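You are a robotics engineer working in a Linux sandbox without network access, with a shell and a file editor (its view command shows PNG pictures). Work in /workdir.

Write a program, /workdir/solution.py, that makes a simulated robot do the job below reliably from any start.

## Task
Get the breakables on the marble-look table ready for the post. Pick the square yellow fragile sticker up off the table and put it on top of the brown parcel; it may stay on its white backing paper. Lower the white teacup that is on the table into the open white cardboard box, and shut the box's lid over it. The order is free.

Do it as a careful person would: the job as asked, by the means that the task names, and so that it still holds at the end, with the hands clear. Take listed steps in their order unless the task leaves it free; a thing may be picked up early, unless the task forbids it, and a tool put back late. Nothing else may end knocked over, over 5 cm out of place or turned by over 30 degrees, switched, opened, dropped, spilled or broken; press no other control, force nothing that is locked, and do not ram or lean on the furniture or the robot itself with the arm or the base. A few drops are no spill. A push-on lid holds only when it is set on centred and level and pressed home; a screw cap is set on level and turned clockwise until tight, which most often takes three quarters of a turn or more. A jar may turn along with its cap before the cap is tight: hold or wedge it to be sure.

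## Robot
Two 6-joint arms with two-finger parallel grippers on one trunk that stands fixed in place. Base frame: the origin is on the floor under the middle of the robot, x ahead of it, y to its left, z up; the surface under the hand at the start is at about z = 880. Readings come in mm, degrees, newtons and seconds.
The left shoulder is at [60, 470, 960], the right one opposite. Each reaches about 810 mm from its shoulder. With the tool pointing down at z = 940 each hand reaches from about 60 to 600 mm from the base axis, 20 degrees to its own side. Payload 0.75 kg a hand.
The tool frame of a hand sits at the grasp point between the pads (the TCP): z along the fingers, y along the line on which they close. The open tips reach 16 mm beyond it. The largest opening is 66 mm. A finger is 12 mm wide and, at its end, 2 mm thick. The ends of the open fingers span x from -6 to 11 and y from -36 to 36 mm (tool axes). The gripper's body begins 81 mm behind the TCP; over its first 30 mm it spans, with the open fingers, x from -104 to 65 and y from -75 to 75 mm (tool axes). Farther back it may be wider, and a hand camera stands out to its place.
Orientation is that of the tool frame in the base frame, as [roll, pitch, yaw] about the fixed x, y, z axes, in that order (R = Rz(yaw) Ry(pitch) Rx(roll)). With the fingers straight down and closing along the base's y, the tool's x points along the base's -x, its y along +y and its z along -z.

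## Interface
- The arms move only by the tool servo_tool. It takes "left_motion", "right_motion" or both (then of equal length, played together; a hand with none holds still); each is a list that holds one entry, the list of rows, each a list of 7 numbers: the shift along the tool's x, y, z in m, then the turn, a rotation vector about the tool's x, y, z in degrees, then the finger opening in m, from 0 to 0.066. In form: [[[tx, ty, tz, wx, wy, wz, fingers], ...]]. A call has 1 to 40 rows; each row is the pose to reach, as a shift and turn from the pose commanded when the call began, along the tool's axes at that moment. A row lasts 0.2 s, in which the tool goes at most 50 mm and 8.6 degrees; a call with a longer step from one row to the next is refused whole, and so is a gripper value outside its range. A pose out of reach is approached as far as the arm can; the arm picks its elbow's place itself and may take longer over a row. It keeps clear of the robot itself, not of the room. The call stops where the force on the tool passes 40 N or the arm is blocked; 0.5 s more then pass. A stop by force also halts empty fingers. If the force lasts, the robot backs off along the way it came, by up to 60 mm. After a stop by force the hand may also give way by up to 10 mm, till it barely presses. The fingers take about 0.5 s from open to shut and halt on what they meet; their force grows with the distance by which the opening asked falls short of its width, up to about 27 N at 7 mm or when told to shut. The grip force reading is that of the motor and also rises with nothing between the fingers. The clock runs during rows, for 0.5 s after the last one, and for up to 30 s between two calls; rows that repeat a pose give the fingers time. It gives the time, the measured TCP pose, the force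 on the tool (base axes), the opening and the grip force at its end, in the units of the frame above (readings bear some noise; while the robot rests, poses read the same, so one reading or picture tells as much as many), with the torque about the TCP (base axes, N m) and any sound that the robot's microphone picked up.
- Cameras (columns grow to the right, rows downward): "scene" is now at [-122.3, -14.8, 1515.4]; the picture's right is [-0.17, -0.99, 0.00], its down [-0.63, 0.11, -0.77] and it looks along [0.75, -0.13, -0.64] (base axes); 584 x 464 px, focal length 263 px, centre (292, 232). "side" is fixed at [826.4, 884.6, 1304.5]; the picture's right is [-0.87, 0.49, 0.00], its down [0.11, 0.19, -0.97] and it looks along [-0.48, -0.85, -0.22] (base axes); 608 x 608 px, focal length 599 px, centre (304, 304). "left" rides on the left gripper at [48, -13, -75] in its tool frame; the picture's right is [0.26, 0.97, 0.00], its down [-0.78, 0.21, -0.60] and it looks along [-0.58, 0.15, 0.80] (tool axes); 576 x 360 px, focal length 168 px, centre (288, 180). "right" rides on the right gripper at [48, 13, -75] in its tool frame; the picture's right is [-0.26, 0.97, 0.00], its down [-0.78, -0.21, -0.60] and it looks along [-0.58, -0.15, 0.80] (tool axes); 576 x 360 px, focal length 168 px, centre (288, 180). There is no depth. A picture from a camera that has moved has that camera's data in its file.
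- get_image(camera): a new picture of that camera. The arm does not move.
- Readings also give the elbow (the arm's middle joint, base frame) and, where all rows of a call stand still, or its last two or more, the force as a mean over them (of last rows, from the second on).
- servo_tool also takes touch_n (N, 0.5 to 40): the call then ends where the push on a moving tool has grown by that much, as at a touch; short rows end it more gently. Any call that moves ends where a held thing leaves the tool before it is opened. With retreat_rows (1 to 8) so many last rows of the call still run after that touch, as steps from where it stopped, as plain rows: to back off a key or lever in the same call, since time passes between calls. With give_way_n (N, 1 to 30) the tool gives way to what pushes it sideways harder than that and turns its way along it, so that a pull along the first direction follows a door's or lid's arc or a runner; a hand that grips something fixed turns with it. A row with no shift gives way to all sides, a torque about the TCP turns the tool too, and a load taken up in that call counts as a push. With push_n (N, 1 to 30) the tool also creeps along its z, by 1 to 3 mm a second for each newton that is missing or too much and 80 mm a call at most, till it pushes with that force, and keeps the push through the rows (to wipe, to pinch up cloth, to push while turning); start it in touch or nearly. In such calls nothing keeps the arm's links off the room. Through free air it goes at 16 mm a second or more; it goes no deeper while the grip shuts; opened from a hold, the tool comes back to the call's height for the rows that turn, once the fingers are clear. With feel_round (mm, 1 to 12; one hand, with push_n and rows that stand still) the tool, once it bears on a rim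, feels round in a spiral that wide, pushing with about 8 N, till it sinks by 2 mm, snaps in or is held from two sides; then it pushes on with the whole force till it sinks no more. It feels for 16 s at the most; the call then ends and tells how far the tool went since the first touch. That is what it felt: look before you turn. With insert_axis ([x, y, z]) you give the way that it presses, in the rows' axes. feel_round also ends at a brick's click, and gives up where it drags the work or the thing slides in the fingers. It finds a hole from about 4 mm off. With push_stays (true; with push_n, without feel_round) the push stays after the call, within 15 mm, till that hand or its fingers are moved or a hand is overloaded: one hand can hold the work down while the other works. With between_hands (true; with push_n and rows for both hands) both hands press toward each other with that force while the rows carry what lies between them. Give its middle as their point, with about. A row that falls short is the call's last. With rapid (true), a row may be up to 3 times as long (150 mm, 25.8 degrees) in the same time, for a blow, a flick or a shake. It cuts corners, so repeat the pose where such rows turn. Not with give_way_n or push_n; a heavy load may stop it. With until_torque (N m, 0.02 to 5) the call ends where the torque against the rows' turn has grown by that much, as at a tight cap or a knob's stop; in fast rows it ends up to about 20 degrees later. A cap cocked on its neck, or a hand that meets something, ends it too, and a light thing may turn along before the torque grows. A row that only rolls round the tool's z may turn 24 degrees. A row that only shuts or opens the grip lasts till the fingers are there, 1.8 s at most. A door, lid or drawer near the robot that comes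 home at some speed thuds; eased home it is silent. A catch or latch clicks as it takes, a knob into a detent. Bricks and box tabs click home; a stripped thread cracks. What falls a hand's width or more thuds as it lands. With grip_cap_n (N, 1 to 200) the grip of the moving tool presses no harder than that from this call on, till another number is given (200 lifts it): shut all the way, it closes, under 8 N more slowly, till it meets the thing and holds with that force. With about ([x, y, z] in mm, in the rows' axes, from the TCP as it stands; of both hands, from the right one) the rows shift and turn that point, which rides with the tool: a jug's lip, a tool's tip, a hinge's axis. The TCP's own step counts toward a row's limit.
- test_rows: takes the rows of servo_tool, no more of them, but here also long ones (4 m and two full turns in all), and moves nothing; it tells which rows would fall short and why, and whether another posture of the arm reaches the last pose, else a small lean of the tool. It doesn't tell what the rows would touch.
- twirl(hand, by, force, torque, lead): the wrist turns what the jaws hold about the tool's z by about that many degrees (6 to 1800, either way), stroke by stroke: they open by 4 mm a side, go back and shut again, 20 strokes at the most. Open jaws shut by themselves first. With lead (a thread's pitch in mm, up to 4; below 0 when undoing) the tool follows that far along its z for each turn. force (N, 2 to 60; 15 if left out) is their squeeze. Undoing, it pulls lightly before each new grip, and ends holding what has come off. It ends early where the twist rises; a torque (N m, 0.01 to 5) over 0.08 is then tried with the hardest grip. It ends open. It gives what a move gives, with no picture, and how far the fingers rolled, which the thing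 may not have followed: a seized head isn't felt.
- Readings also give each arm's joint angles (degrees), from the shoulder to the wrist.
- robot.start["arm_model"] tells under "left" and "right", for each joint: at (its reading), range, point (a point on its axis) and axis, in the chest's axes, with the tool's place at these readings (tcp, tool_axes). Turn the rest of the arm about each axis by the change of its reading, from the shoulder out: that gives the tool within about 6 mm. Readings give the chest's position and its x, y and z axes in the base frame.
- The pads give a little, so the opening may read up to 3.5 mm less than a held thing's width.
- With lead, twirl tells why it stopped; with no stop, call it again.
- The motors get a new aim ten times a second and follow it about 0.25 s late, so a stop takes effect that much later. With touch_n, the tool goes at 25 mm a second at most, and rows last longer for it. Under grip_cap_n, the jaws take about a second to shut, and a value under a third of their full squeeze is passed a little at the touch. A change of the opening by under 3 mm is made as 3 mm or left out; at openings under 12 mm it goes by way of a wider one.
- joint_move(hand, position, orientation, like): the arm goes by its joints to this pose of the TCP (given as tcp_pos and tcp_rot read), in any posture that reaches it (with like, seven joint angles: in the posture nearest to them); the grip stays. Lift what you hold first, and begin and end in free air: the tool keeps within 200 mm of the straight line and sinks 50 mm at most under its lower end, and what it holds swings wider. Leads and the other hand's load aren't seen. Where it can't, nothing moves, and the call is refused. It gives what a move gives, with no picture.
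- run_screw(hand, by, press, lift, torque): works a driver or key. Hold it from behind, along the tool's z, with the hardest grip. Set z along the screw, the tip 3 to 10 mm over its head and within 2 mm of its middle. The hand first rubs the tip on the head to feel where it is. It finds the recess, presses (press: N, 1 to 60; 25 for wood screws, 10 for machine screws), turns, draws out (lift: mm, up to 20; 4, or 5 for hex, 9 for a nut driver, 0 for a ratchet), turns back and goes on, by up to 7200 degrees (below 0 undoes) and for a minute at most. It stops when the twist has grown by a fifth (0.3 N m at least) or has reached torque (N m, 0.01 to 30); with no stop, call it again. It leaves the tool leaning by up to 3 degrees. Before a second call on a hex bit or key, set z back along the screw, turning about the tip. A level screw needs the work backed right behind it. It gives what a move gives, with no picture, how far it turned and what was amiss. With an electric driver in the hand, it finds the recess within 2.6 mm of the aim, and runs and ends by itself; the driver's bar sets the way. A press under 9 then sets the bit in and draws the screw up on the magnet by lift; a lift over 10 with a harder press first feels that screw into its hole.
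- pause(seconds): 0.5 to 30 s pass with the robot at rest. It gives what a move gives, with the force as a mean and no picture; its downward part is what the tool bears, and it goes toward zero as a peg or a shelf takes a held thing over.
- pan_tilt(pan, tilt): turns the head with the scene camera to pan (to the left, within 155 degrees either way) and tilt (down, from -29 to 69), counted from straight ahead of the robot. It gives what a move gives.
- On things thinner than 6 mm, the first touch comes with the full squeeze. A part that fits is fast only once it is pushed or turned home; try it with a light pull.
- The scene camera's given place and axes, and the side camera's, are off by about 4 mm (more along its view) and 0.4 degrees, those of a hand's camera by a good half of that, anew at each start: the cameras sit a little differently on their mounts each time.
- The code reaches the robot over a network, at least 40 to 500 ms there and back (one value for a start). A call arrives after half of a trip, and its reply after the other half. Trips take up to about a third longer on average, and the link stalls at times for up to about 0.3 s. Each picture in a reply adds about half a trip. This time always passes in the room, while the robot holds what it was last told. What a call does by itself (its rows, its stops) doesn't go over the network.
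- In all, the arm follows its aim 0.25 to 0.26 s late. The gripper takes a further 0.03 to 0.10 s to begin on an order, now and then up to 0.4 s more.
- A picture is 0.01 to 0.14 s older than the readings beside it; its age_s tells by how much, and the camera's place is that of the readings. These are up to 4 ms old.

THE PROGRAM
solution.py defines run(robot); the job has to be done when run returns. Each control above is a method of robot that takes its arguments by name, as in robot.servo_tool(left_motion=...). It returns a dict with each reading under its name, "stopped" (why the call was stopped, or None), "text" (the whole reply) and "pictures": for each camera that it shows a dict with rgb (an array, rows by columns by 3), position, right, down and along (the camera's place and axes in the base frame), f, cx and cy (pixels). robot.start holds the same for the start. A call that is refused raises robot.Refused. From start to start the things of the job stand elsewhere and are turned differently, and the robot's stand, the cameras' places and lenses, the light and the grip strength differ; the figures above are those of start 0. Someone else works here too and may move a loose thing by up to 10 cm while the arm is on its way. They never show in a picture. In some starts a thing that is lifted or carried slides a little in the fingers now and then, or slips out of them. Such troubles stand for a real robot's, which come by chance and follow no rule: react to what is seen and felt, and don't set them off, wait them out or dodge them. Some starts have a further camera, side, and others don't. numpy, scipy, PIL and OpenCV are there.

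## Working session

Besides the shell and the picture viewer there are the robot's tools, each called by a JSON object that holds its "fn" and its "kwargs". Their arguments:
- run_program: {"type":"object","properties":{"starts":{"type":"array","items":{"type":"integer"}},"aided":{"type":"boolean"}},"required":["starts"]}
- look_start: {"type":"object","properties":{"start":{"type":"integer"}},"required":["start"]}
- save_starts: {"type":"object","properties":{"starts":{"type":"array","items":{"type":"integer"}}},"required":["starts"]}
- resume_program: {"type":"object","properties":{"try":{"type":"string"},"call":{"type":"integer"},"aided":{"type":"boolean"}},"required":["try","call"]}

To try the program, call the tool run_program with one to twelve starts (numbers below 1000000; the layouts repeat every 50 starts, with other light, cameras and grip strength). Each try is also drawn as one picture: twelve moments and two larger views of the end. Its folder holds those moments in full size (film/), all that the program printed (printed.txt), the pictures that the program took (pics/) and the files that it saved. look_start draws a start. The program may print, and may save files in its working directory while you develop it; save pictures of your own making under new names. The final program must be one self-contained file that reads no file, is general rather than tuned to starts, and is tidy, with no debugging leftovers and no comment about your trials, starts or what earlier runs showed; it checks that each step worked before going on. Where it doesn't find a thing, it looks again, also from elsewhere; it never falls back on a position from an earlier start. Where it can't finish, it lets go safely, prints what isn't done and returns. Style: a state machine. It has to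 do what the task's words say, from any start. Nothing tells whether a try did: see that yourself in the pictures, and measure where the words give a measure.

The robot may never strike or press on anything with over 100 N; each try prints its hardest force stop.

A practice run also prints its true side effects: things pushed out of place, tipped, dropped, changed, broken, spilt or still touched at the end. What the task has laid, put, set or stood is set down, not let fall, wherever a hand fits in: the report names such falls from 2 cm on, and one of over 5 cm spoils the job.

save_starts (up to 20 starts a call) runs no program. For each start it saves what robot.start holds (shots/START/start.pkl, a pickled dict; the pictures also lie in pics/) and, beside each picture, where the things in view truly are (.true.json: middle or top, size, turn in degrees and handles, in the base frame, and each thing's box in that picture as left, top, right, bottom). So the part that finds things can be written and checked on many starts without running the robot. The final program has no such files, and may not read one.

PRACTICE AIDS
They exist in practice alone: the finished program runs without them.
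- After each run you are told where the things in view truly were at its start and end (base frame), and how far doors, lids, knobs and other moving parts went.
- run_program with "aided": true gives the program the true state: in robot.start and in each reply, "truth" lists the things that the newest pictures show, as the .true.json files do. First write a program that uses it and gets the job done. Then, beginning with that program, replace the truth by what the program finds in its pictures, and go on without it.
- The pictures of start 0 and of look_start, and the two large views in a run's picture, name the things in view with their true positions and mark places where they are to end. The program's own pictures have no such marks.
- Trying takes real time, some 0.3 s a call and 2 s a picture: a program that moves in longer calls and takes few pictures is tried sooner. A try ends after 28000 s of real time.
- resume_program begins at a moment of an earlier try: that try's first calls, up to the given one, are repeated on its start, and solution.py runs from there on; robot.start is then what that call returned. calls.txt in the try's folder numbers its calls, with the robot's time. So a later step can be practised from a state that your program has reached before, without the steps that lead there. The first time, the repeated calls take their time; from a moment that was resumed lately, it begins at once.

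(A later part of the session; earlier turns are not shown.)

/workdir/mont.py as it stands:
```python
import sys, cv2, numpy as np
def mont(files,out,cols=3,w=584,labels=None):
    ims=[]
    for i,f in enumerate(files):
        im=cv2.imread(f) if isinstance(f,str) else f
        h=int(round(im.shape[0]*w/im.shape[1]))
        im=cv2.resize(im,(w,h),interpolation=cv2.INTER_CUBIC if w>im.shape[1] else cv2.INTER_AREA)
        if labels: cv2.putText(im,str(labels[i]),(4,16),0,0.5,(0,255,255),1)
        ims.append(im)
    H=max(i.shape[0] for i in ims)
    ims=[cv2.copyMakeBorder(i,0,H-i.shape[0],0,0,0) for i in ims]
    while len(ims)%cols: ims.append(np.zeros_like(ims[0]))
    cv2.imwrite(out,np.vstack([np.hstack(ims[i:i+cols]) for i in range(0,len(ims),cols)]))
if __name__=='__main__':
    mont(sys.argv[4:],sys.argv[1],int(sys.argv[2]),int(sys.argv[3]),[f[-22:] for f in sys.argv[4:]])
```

```bash
cd /workdir; cat > lg.sh <<'E'
#!/bin/bash
# lg.sh run [from-pattern] [width]
sed -n "/${2:-eyes}/,\$p" /workdir/runs/$1/log.txt | sed -E 's/ +/ /g; s/\[ /[/g; s/\. / /g; s/\.\]/]/g; s/ ?c=\[[^]]*\]//; s/score //; s/share //; s/ [0-9.]+s$//' | cut -c1-${3:-170}
E
chmod +x lg.sh; ./lg.sh 018_start9 take_cup; echo; ./lg.sh 018_start11 lower_cup; echo; ./lg.sh 018_start24 take_cup 260
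```

```text
state: take_cup
 [r t: 29.0] n=28 p=[304.1 -408.5 994.9] q=[14 -5 109 0 80 95] F=[2 0.3 8 ] w=30.4 
 sight right cup [253.9 -464.1 0 ] 0.68 0.60 err [-14.5 -35 0 ] chg [-0 0 0 0 0 -0]
 sight right box NONE [504 -231.6 -25.5]
state: find_handle
 [r t: 31.5] n=6 p=[243.3 -477.8 1050.3] q=[-2 -22 111 -0 91 86] F=[11.5 0.4 5 ] w=65.9 
 sight right cup [236.1 -457.8 0 ] 0.85 1.00 err [-32.2 -28.6 0 ] chg [-0 -0.2 0.8 -0.2 -0.4 0.3]
 sight right box NONE [504 -231.6 -25.5]
 [r t: 37.0] n=20 p=[175.1 -474.9 1035.6] q=[-62 -48 130 31 101 119] F=[6.4 -5.8 6.8] w=65.9 
 sight right cup NONE [268.3 -429.1 69 ]
 [r t: 49.1] n=50 p=[222.5 -401.8 1039 ] q=[56 -23 119 -29 94 -8] F=[-4.2 -7.4 -7.1] w=65.9 
 sight right cup [295.1 -474.8 -0 ] 0.61 1.00 err [26.7 -45.7 -0 ] chg [-0 -0.1 0 -0.1 -0.1 0.5]
 sight right box NONE [504 -231.6 -25.5]
 [r t: 54.5] n=15 p=[307.2 -482.1 1049.6] q=[-3 -9 102 0 88 -3] F=[-11.9 2 -6 ] w=65.9 
 sight right cup [231.8 -465.3 -0 ] 0.72 0.57 err [-36.5 -36.1 -0 ] chg [0 -0.1 -0.1 0 0.1 -0.1]
 sight right box NONE [504 -231.6 -25.5]
 [r t: 58.8] n=14 p=[208.7 -545.5 1014.5] q=[-67 -13 122 33 100 -73] F=[7.4 -10.4 0.5] w=65.9 
 sight right cup NONE [268.3 -429.1 69 ]
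setback: the cup is not seen well enough

state: lower_cup
 [r t: 46.5] n=24 p=[628.9 -343.5 1076.9] q=[12 49 22 2 89 -74] F=[-17.2 -3.1 -8.2] w=3.1 
 sight right box [617.4 -351 302 ] 0.72 0.32 err [8.8 -19.4 5.9] chg [0.4 -1.1 0.5 -1.2 -0.3 -1.5]
 [r t: 48.4] n=6 p=[637.9 -350.2 1042.1] q=[12 52 22 1 88 -80] F=[-28.3 -5.3 -11.1] w=3.1 
 TRUTH teacup [614.0, -350.0, 1001.0] yaw -64.0 tilt 25 z [948.0, 1053.0] | box [609.0, -332.0, 917.0] yaw -64.0 tilt 0 z [880.0, 955.0] | lid 105.0
 [r t: 49.7] n=3 p=[636.3 -351.8 1031.3] q=[11 53 23 1 89 -80] F=[-31.5 -6 -13.7] w=3.1 
 [r t: 50.8] n=3 p=[639.6 -351.6 1021.5] q=[11 53 23 1 88 -80] F=[5.5 0.6 3.8] w=3.1 
 [r t: 52.0] n=3 p=[640.2 -351.2 1010.7] q=[11 55 22 1 89 -81] F=[-14.8 -3.2 -4.2] w=3.1 
 [r t: 53.1] n=3 p=[644.2 -350.2 1008 ] q=[11 55 22 1 88 -80] F=[13.5 2.3 14 ] w=3.1 
 [r t: 54.3] n=3 p=[644.9 -349.9 1007.9] q=[11 55 22 1 87 -81] F=[-11.5 -2.4 9.3] w=3.1 
set down at 63.656688903989334
 TRUTH teacup [620.0, -350.0, 968.0] yaw -63.0 tilt 23 z [917.0, 1019.0] | box [609.0, -332.0, 917.0] yaw -64.0 tilt 0 z [880.0, 955.0] | lid 106.2
setback: the cup met something on its way into the box

state: take_cup
 [r t: 34.1] n=14 p=[386.7 -184.8 1001.9] q=[36 24 75 12 78 -66] F=[3.2 1.8 7.2] w=29.3 
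 sight right cup NONE [427.3 -242 87 ]
 sight scene parcel [328.7 363.1 17 ] 0.84 1.00 err [4.7 -7.9 -1 ] chg 0
 sight scene box [450.6 28.3 91.5] 0.93 1.00 err [1.7 -10.6 -0.2] chg 0
 sight scene tape NONE None
 sight scene cup [426.7 -254.5 -0 ] 0.79 0.55 err [-0.7 -12.5 -0 ] chg 0
 sight scene sticker [502.1 209.6 136.4] 0.84 1.00 err [2.1 -10.4 -0.9] chg 0
state: find_handle
 [r t: 37.3] n=5 p=[435.5 -243.5 1052.5] q=[31 27 59 0 94 -60] F=[-17.7 -10.3 -10.3] w=65.5 
 sight right cup [426 -247 0] 0.94 1.00 err [-1.3 -5 0 ] chg [-0.1 0.1 0.1 -0.1 -0 0.1]
 sight right box [442.1 31.1 93.9] 0.67 0.93 err [-6.8 -7.9 2.1] chg 0
state: take_cup
 [r t: 41.9] n=4 p=[469.1 -234.6 998.8] q=[25 33 61 12 85 -75] F=[3.7 3.4 6.8] w=30.5 
 sight right cup [428 -247.2 90 ] 0.87 0.83 err [0.7 -5.2 0 ] chg [0 0.1 0 0 0 -0 ]
 sight right box [438.6 31.1 92.8] 0.85 0.40 err [-10.4 -7.9 1.1] chg 0
 [r t: 44.8] n=4 p=[465.6 -235.2 972.1] q=[25 34 65 13 81 -77] F=[4.2 3 6.9] w=30.5 
 sight right cup [428 -247.1 90 ] 0.85 0.78 err [0.7 -5.1 0 ] chg [-0 0 0 0 0 -0]
 sight right box [438 30.3 91.9] 0.82 0.40 err [-10.9 -8.6 0.2] chg 0
 [r t: 47.6] n=1 p=[466.9 -235.8 965.4] q=[25 34 66 13 80 -77] F=[4.6 2.9 6.7] w=30.5 
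 [r t: 49.0] n=3 p=[466.9 -234.9 954.3] q=[25 35 68 13 78 -78] F=[5 1.9 6.7] w=30.5 
 [r t: 50.5] n=3 p=[467 -235.8 943.9] q=[25 35 69 13 76 -78] F=[4.9 3.2 7 ] w=30.5 
 [r t: 51.9] n=3 p=[467.5 -235.8 938.6] q=[25 35 69 13 75 -78] F=[5.6 2.8 6.7] w=30.5 
 [r t: 53.3] n=3 p=[466.9 -236.3 933.7] q=[25 36 70 13 75 -79] F=[6.3 3.4 6 ] w=30.5 
 [r t: 55.1] n=4 p=[466.9 -236.6 933.5] q=[25 35 70 13 75 -79] F=[-0.4 -1.7 6.5] w=4.6 
 [r t: 57.4] n=7 p=[466.4 -236.4 954 ] q=[25 35 66 12 80 -77] F=[-1.5 -0.8 -11 ] w=3.8 
 TRUTH teacup [430.0, -227.0, 929.0] yaw 84.0 tilt 5 z [894.0, 963.0] | box [449.0, 39.0, 917.0] yaw 92.0 tilt 0 z [880.0, 955.0] | lid 105.0
state: lower_cup
 [r t: 60.1] n=23 p=[480.9 -225.7 1029.1] q=[25 37 49 13 93 -74] F=[5.2 2.1 4.1] w=0.0 ['stopped in row 4 (right hand): the held thing left the tool; the commanded pose is now the measured one']
setback: the right arm met something on its way
```

```bash
cd /workdir; python3 - <<'E'
import glob
from mont import mont
fs=sorted(glob.glob('runs/018_start9/pics/*_right.png'))[3:9]+sorted(glob.glob('runs/018_start11/pics/*_right.png'))[-1:]+sorted(glob.glob('runs/018_start11/pics/*_side.png'))[-2:]
mont(fs,'tmp/a.png',3,576,[f[9:] for f in fs])
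E
./lg.sh 018_start11 eyes | grep -E "sight|TRUTH|state"
```

```text
state: survey
 sight scene parcel [308.8 14.7 92.2] 0.87 1.00 err [5.8 -4.3 0.2] chg 0
 sight scene box [615 -338.2 296.1] 0.80 1.00 err [6.4 -6.7 0 ] chg 0
 sight scene tape NONE None
 sight scene cup [319.2 -368.1 0 ] 0.75 1.00 err [5.7 -6.7 0 ] chg 0
 sight scene sticker [500.8 14.1 50.6] 0.85 0.59 err [0.8 -5.9 -86.8] chg 0
state: find_cup
 sight right box [612 -336.5 296.8] 0.95 0.95 err [3.4 -4.9 0.7] chg [-0 0 -0.1 -1.5 -0.4 -0.6]
 sight right cup NONE [313.5 -361.4 -144 ]
state: find_handle
 sight right cup [314.2 -366.4 0 ] 0.89 1.00 err [0.7 -5.1 0 ] chg [-0 -0 0.5 -0.2 -0.5 0.2]
 sight right box [609.8 -335.3 296.1] 0.85 0.38 err [1.2 -3.8 0.1] chg 0
 sight right cup [314.7 -366.8 0 ] 0.94 1.00 err [1.2 -5.5 0 ] chg [0 0 -0 -0.1 0 0.1]
 sight right box [604.5 -337.1 296.2] 0.65 0.34 err [-4.1 -5.6 0.2] chg 0
state: take_cup
 sight right cup [313.6 -366.1 216 ] 0.89 0.74 err [0.1 -4.7 0 ] chg [0 0.1 0.1 -0.1 -0 0.1]
 sight right box NONE [608.6 -331.5 -63.9]
 sight right cup [313.5 -366.2 216 ] 0.93 0.72 err [-0 -4.8 0 ] chg [0 -0 0 0 -0 -0]
 sight right box NONE [608.6 -331.5 -63.9]
 TRUTH teacup [300.0, -371.0, 934.0] yaw -146.0 tilt 5 z [897.0, 971.0] | box [609.0, -332.0, 917.0] yaw -64.0 tilt 0 z [880.0, 955.0] | lid 105.0
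state: lower_cup
 sight right box [617.4 -351 302 ] 0.72 0.32 err [8.8 -19.4 5.9] chg [0.4 -1.1 0.5 -1.2 -0.3 -1.5]
 TRUTH teacup [614.0, -350.0, 1001.0] yaw -64.0 tilt 25 z [948.0, 1053.0] | box [609.0, -332.0, 917.0] yaw -64.0 tilt 0 z [880.0, 955.0] | lid 105.0
 TRUTH teacup [620.0, -350.0, 968.0] yaw -63.0 tilt 23 z [917.0, 1019.0] | box [609.0, -332.0, 917.0] yaw -64.0 tilt 0 z [880.0, 955.0] | lid 106.2
```

View /workdir/tmp/a.png

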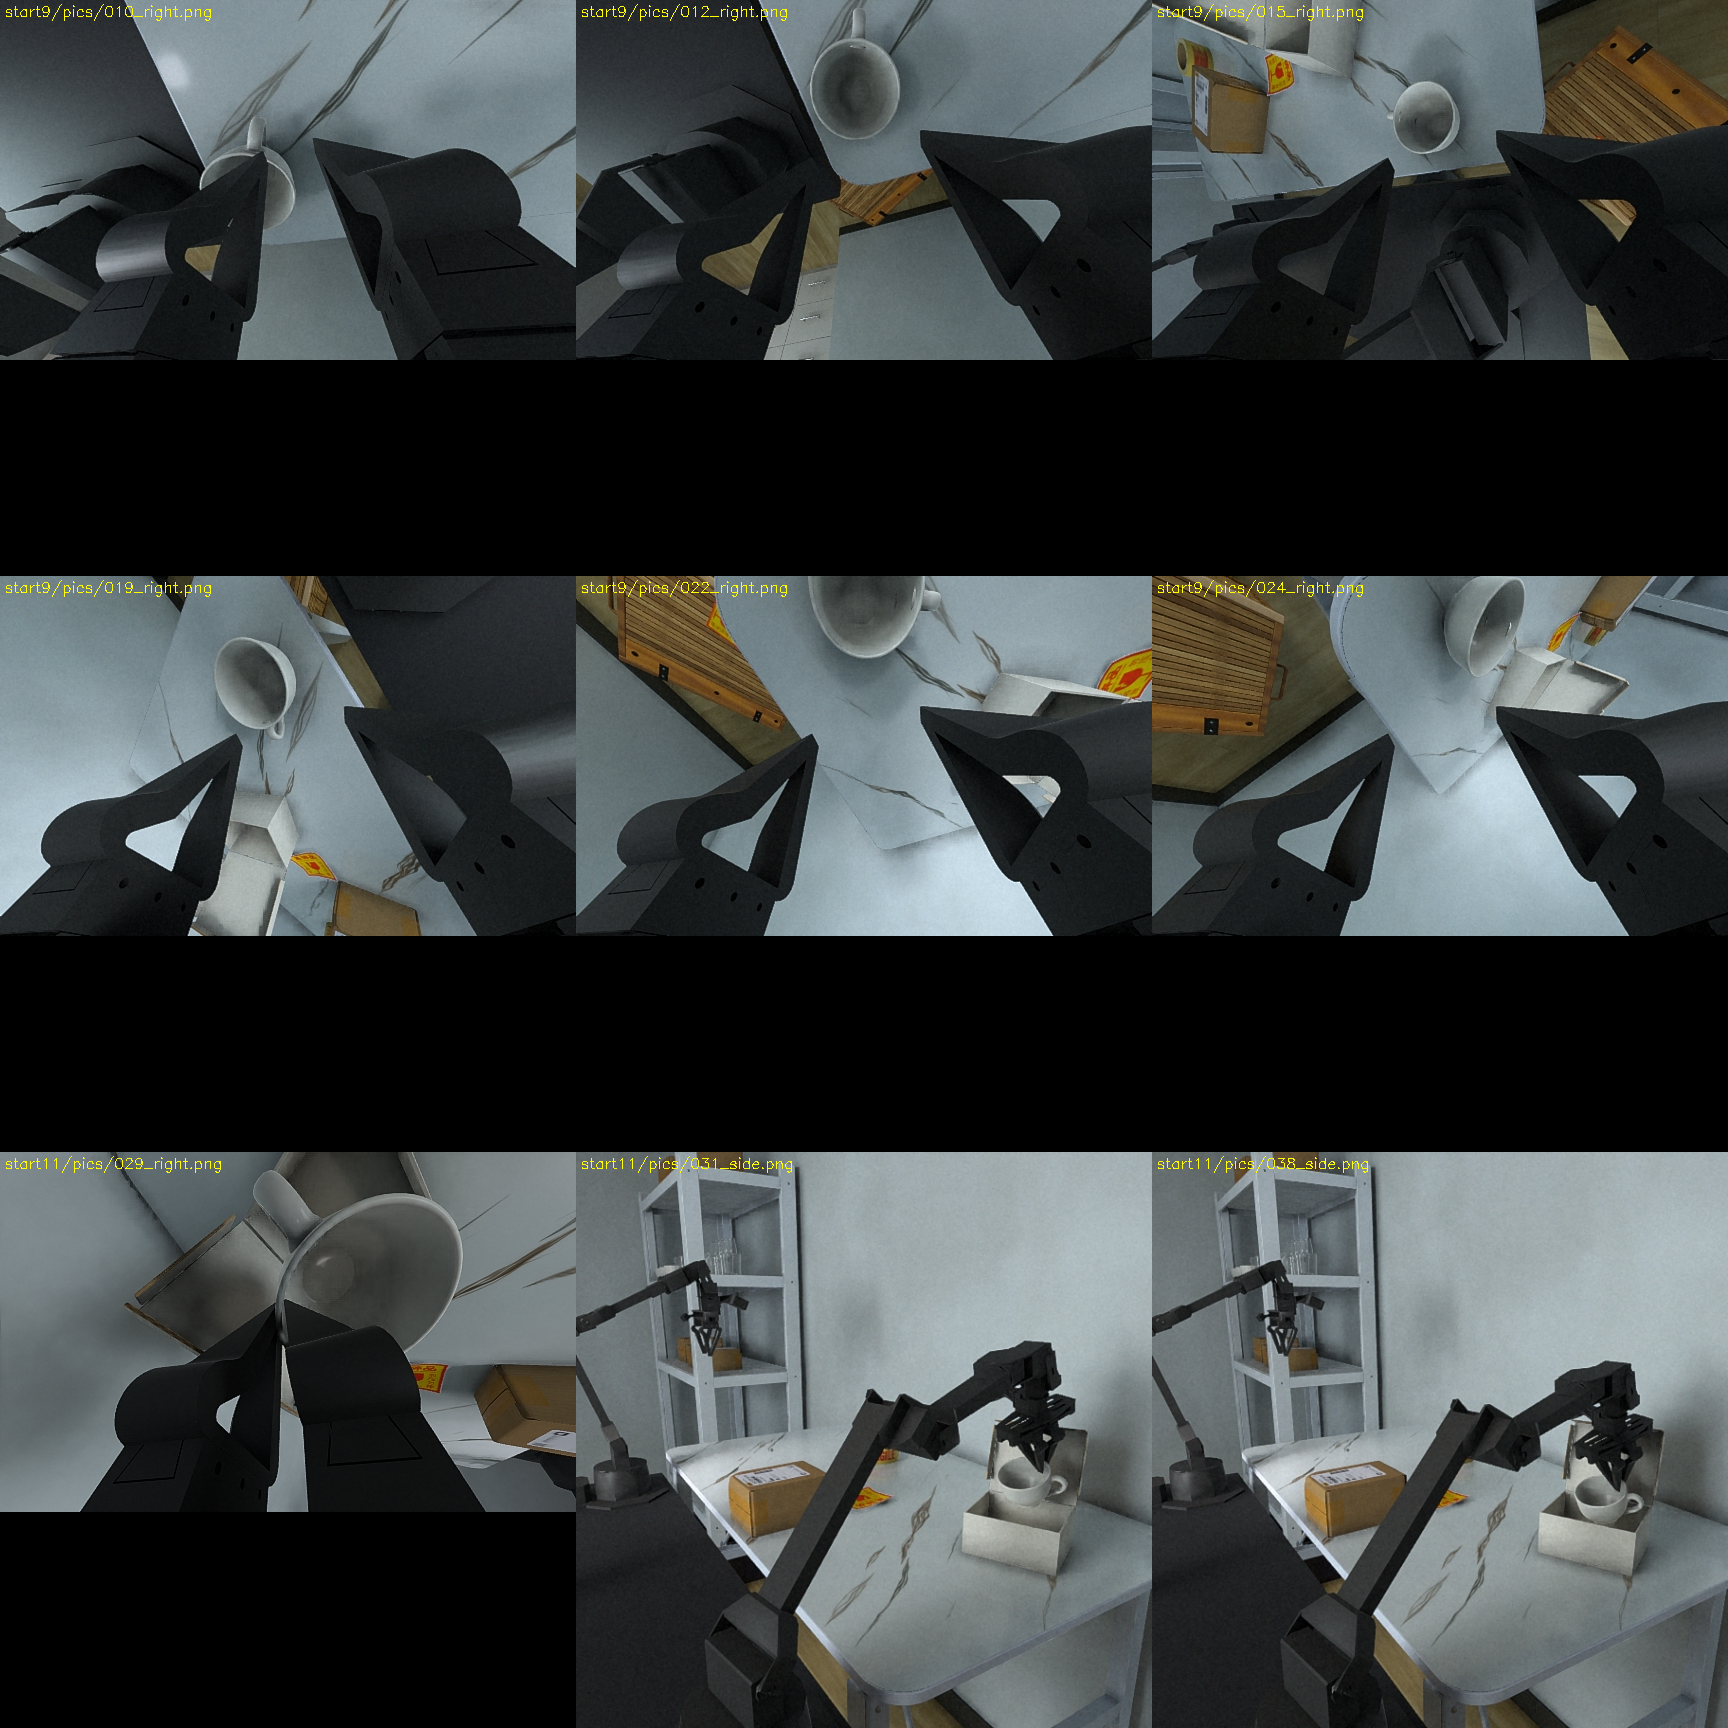

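```bash
cd /workdir && cat build.sh && wc -l src/* && cat src/head.py src/geom.py src/things.py
```

```text
#!/bin/bash
cd /workdir; python3 - "$@" <<'P'
import sys
parts=[open(f'src/{f}.py').read().rstrip('\n') for f in 'head geom things arm vision world plan job'.split()]
s='\n\n\n'.join(parts)+'\n'
for extra in sys.argv[1:]: s+=open('src/dev.py' if extra=='dev' else extra).read()
open('solution.py','w').write(s)
P
python3 -m py_compile solution.py
  264 src/arm.py
   55 src/dev.py
   67 src/geom.py
   31 src/head.py
  164 src/job.py
  189 src/plan.py
  205 src/things.py
  110 src/vision.py
  195 src/world.py
 1280 total
"""Lower the teacup into the mailer box, shut its lid, and put the fragile sticker on the parcel.

Lengths are in mm and angles in degrees, in the robot's base frame. The place of a thing on the
table is [x, y, yaw]. Things are found by fitting edge models to pictures: roughly with the head
camera, then closely with the camera of the hand that is about to touch them.
"""
import itertools

import cv2
import numpy as np
from scipy.linalg import block_diag
from scipy.ndimage import gaussian_filter, map_coordinates, maximum_filter
from scipy.spatial.transform import Rotation

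TABLE = 880.0
WORK_AREA = np.array([(170.0, -680.0), (850.0, 680.0)])
UP = np.array([0.0, 0.0, 1.0])

PARCEL = np.array([118.0, 170.0, 94.0])
CUP_RADIUS, CUP_HEIGHT = 43.0, 62.0
BOX = np.array([160.0, 130.0, 75.0])
WALL = 2.5
HINGE = np.array([0.0, 65.0, 76.0])
LID_LENGTH, LID_FLAP, LID_TAB, LID_OPEN = 134.5, 27.0, 40.0, 105.0
TAPE_RADIUS, TAPE_HEIGHT = 54.0, 48.0


class Setback(Exception):
    """A step did not turn out as planned; the state machine looks again and retries."""


# ---------------------------------------------------------------- geometry

def turn(axis, degrees):
    """Rotation about the x, y or z axis; an array of angles gives an array of rotations."""
    angle = np.radians(np.asarray(degrees, float))
    i = "xyz".index(axis)
    j, k = (i + 1) % 3, (i + 2) % 3
    m = np.zeros(angle.shape + (3, 3))
    m[..., i, i] = 1
    m[..., j, j] = m[..., k, k] = np.cos(angle)
    m[..., k, j] = np.sin(angle)
    m[..., j, k] = -np.sin(angle)
    return m


def from_vector(degrees):
    return Rotation.from_rotvec(degrees, degrees=True).as_matrix()


def to_vector(rotation):
    return Rotation.from_matrix(rotation).as_rotvec(degrees=True)


def apply(rotation, vector):
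    return (rotation @ np.asarray(vector, float)[..., None])[..., 0]


def unit(vector):
    return vector / np.linalg.norm(vector, axis=-1, keepdims=True)


def wrap(degrees, period=360):
    return (np.asarray(degrees) + period / 2) % period - period / 2


def heading(degrees):
    return turn("z", degrees)[..., 0]


def bearing(vector):
    return np.degrees(np.arctan2(vector[..., 1], vector[..., 0]))


def on_table(place, points=(0, 0, 0)):
    """Points given in a thing's own frame, in the base frame."""
    return np.asarray(points, float) @ turn("z", place[2]).T + [place[0], place[1], TABLE]


def in_frame(place, points):
    """Points of the base frame, in a thing's own frame."""
    return (points - on_table(place)) @ turn("z", place[2])


def on_lid(angle, points):
    """Points of the lid (along the hinge, from the hinge, out of its top) in the box's frame."""
    return (np.asarray(points, float) * [1, -1, 1]) @ turn("x", -angle).T + HINGE


def leaning(azimuth, tilt, roll):
    """Tool axes whose fingers point down, lean by tilt toward azimuth and are rolled about z."""
    return turn("z", azimuth) @ turn("y", 180 - np.asarray(tilt, float)) @ turn("z", roll)


def combinations(*choices):
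    return [values.ravel() for values in np.meshgrid(*choices, indexing="ij")]


# ---------------------------------------------------------------- things

class Block:
    def __init__(self, centre, size, axes=np.eye(3)):
        self.centre, self.size, self.axes = np.asarray(centre, float), np.asarray(size, float), axes

    def placed(self, place):
        return Block(on_table(place, self.centre), self.size, turn("z", place[2]) @ self.axes)

    def distance(self, points):
        gap = np.abs((points - self.centre) @ self.axes) - self.size / 2
        return np.linalg.norm(np.maximum(gap, 0), axis=-1) + np.minimum(gap.max(-1), 0)

    def hides(self, eye, points):
        start, ray = (points - self.centre) @ self.axes, (eye - points) @ self.axes + 1e-9
        one, other = (-self.size / 2 - start) / ray, (self.size / 2 - start) / ray
        enter = np.maximum(np.minimum(one, other).max(-1), 3 / np.linalg.norm(ray, axis=-1))
        return enter < np.minimum(np.maximum(one, other).min(-1), 1)


class Drum:
    def __init__(self, centre, radius, height):
        self.centre, self.radius, self.height = np.asarray(centre, float), radius, height

    def placed(self, place):
        return Drum(on_table(place, self.centre), self.radius, self.height)

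    def distance(self, points):
        side = np.linalg.norm((points - self.centre)[..., :2], axis=-1) - self.radius
        above = np.abs(points[..., 2] - self.centre[2]) - self.height / 2
        return np.hypot(np.maximum(side, 0), np.maximum(above, 0)) + np.minimum(np.maximum(side, above), 0)

    def hides(self, eye, points):
        way = points + np.linspace(4, 200, 40)[:, None, None] * unit(eye - points)
        return (self.distance(way) < -2).any(0)


def polyline(corners, spacing=10):
    """Edgels along a chain of corners. An edgel is a point and a second one a little along the edge."""
    edgels = []
    for start, end in zip(np.asarray(corners, float), corners[1:]):
        count = max(int(np.linalg.norm(end - start) / spacing), 1)
        points = start + (end - start) * (np.arange(count)[:, None] + 0.5) / count
        edgels.append(np.stack([points, points + unit(end - start)], 1))
    return np.concatenate(edgels)


def rectangle(half_x, half_y, z):
    return np.array([(x * half_x, y * half_y, z) for x, y in [(1, 1), (-1, 1), (-1, -1), (1, -1), (1, 1)]], float)


def cuboid(size, top_inset=0.0):
    x, y, z = size / [2, 2, 1]
    uprights = [polyline([corner, corner + UP * z]) for corner in rectangle(x, y, 0)[:4]]
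    return np.concatenate([polyline(rectangle(x - top_inset, y - top_inset, z)), polyline(rectangle(x, y, 0))] + uprights)


def circle(radius, z, angles=np.arange(0, 360, 9)):
    return (np.asarray(radius)[..., None, None] * heading(np.stack([angles, angles + 1], -1))
            + np.asarray(z)[..., None, None] * UP)


def round_outline(profile, eye):
    """The outline of a body of revolution with the given (radius, z) profile, seen from the eye."""
    radius, z = polyline(profile, 4)[:, 0].T
    slope = np.gradient(radius, z)
    cosine = (radius + slope * (eye[2] - z)) / (np.hypot(eye[0], eye[1]) + 1e-6)
    seen = cosine < 1
    return np.concatenate([circle(radius[seen], z[seen], bearing(eye) + side * np.degrees(np.arccos(cosine[seen])))
                           for side in (1, -1)])


class Thing:
    """A thing's model in its own frame: solids, edges, and spots whose colour is known."""

    period = 360
    weight = 30
    channel = "all"
    warmth = (-0.15, 0.17)

    def __init__(self):
        self.place = None
        self.lift = 0.0

    def solids(self):
        return []

    def awkward(self, eye):
        """From 0 to 1, how much of what matters the thing itself hides from the eye."""
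        return 0

    def obstacles(self):
        return [] if self.place is None else [solid.placed(self.place) for solid in self.solids()]

    def unhidden(self, edgels, eye):
        for solid in self.solids():
            edgels = edgels[~solid.hides(eye, edgels[:, 0])]
        return edgels


class Sticker(Thing):
    """The sheet curls: the two corners on its x axis stand clear of what it lies on."""

    name, period, channel, warmth, yaw_step = "sticker", 180, "warm", (0.5, 1.0), 10
    spots = np.array([(x, y, 4) for x in (-24, 0, 24) for y in (-24, 0, 24)], float)

    @staticmethod
    def height(x, y):
        return 0.5 + 13.5 * (x / 69) ** 2 + 3.5 * (y / 69) ** 2

    def edges(self, eye):
        edgels = polyline(rectangle(49, 49, 0) @ turn("z", 45).T, 7)
        edgels[..., 2] = self.height(edgels[..., 0], edgels[..., 1])
        return edgels


class Parcel(Thing):
    name, period, warmth, yaw_step = "parcel", 180, (0.17, 0.55), 6
    spots = polyline(rectangle(50, 77, 94), 45)[:, 0]

    def solids(self):
        return [Block(PARCEL * UP / 2, PARCEL)]

    def edges(self, eye):
        return self.unhidden(cuboid(PARCEL), eye)


class Tape(Thing):
    name, period, warmth, yaw_step = "tape", 1, (0.42, 1.0), 1
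    spots = circle(46, TAPE_HEIGHT, np.arange(0, 360, 40))[:, 0]

    def solids(self):
        return [Drum(UP * TAPE_HEIGHT / 2, TAPE_RADIUS, TAPE_HEIGHT)]

    def edges(self, eye):
        rings = [circle(TAPE_RADIUS, TAPE_HEIGHT), circle(38, TAPE_HEIGHT), circle(TAPE_RADIUS, 0)]
        return self.unhidden(np.concatenate(rings), eye)


class Cup(Thing):
    """The handle points along x. It is left out of the edges, and sought once the cup is found."""

    name, period, yaw_step, weight = "cup", 1, 1, 5
    spots = circle(36, CUP_HEIGHT, np.arange(0, 360, 60))[:, 0]
    profile = np.array([(24, 4), (30.5, 13), (39, 26), (41.2, 40), (42.4, 60)], float)
    handle = np.array([(47 + (20 - inset) * c + 2.5 * s, side * y, 38 + (19 - inset) * s)
                       for c, s, _ in heading(np.arange(0, 360, 15)) for inset, y in ((0, 3.1), (2.2, 5.3)) for side in (1, -1)])

    def solids(self):
        return [Drum((0, 0, 46), CUP_RADIUS, 32), Drum((0, 0, 15), 32, 30), Block((55, 0, 38), (30, 12, 40))]

    def edges(self, eye):
        rims = [circle(CUP_RADIUS + 0.3, CUP_HEIGHT - 1), circle(CUP_RADIUS - 2, CUP_HEIGHT - 0.5)]
        return np.concatenate(rims + [round_outline(self.profile, eye)])

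    def handle_edges(self, eye):
        """The handle's outline, where it stands out against the table."""
        flat = (self.handle[:, :2] - eye[:2]) / (eye[2] - self.handle[:, 2:])
        hull = cv2.convexHull(1000 * flat.astype(np.float32), returnPoints=False)[:, 0]
        edgels = polyline(self.handle[np.r_[hull, hull[0]]], 2)
        return edgels[~Drum((0, 0, 50), CUP_RADIUS + 3, 26).hides(eye, edgels[:, 0] + 50 * unit(edgels[:, 0] - eye))]


class Box(Thing):
    """The hinge runs along x on the +y side; `lid` is the angle by which the lid stands open."""

    name, yaw_step = "box", 6
    spots = polyline(rectangle(65, 50, 70), 50)[:, 0]

    def __init__(self):
        super().__init__()
        self.lid = LID_OPEN

    def walls(self):
        x, y, z = BOX
        return ([Block((side * (x - WALL) / 2, 0, z / 2), (WALL, y, z)) for side in (1, -1)]
                + [Block((0, side * (y - WALL) / 2, z / 2), (x, WALL, z)) for side in (1, -1)])

    def lid_parts(self, angle):
        parts = [((0, LID_LENGTH / 2, 1.25), (BOX[0], LID_LENGTH, WALL)),
                 ((0, LID_LENGTH - 1, -LID_FLAP / 2), (BOX[0], WALL, LID_FLAP)),
                 ((0, LID_LENGTH - 1, -LID_TAB / 2), (34, WALL, LID_TAB))]
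        parts += [((side * 82, 70, -9), (WALL, 110, 20)) for side in (1, -1)]
        return [Block(on_lid(angle, centre), size, turn("x", -angle)) for centre, size in parts]

    def solids(self):
        return self.walls() + self.lid_parts(self.lid)

    def awkward(self, eye):
        rim = polyline(rectangle(70, 55, BOX[2]))[:, 0]
        return np.any([part.hides(eye, rim) for part in self.lid_parts(self.lid)], axis=0).mean()

    def lid_edges(self, angle):
        far = LID_LENGTH
        chains = [[(81.5, 0, 2), (81.5, far, 2), (-81.5, far, 2), (-81.5, 0, 2)],
                  [(80, far, 0), (80, far, -LID_FLAP), (17, far, -LID_FLAP)],
                  [(-80, far, 0), (-80, far, -LID_FLAP), (-17, far, -LID_FLAP)],
                  [(17, far, -LID_TAB), (-17, far, -LID_TAB)],
                  [(82.5, 15, -19.5), (82.5, 125, -19.5)], [(-82.5, 15, -19.5), (-82.5, 125, -19.5)]]
        return np.concatenate([polyline(on_lid(angle, chain)) for chain in chains])

    def edges(self, eye):
        return self.unhidden(np.concatenate([cuboid(BOX, WALL / 2), self.lid_edges(self.lid)]), eye)
```

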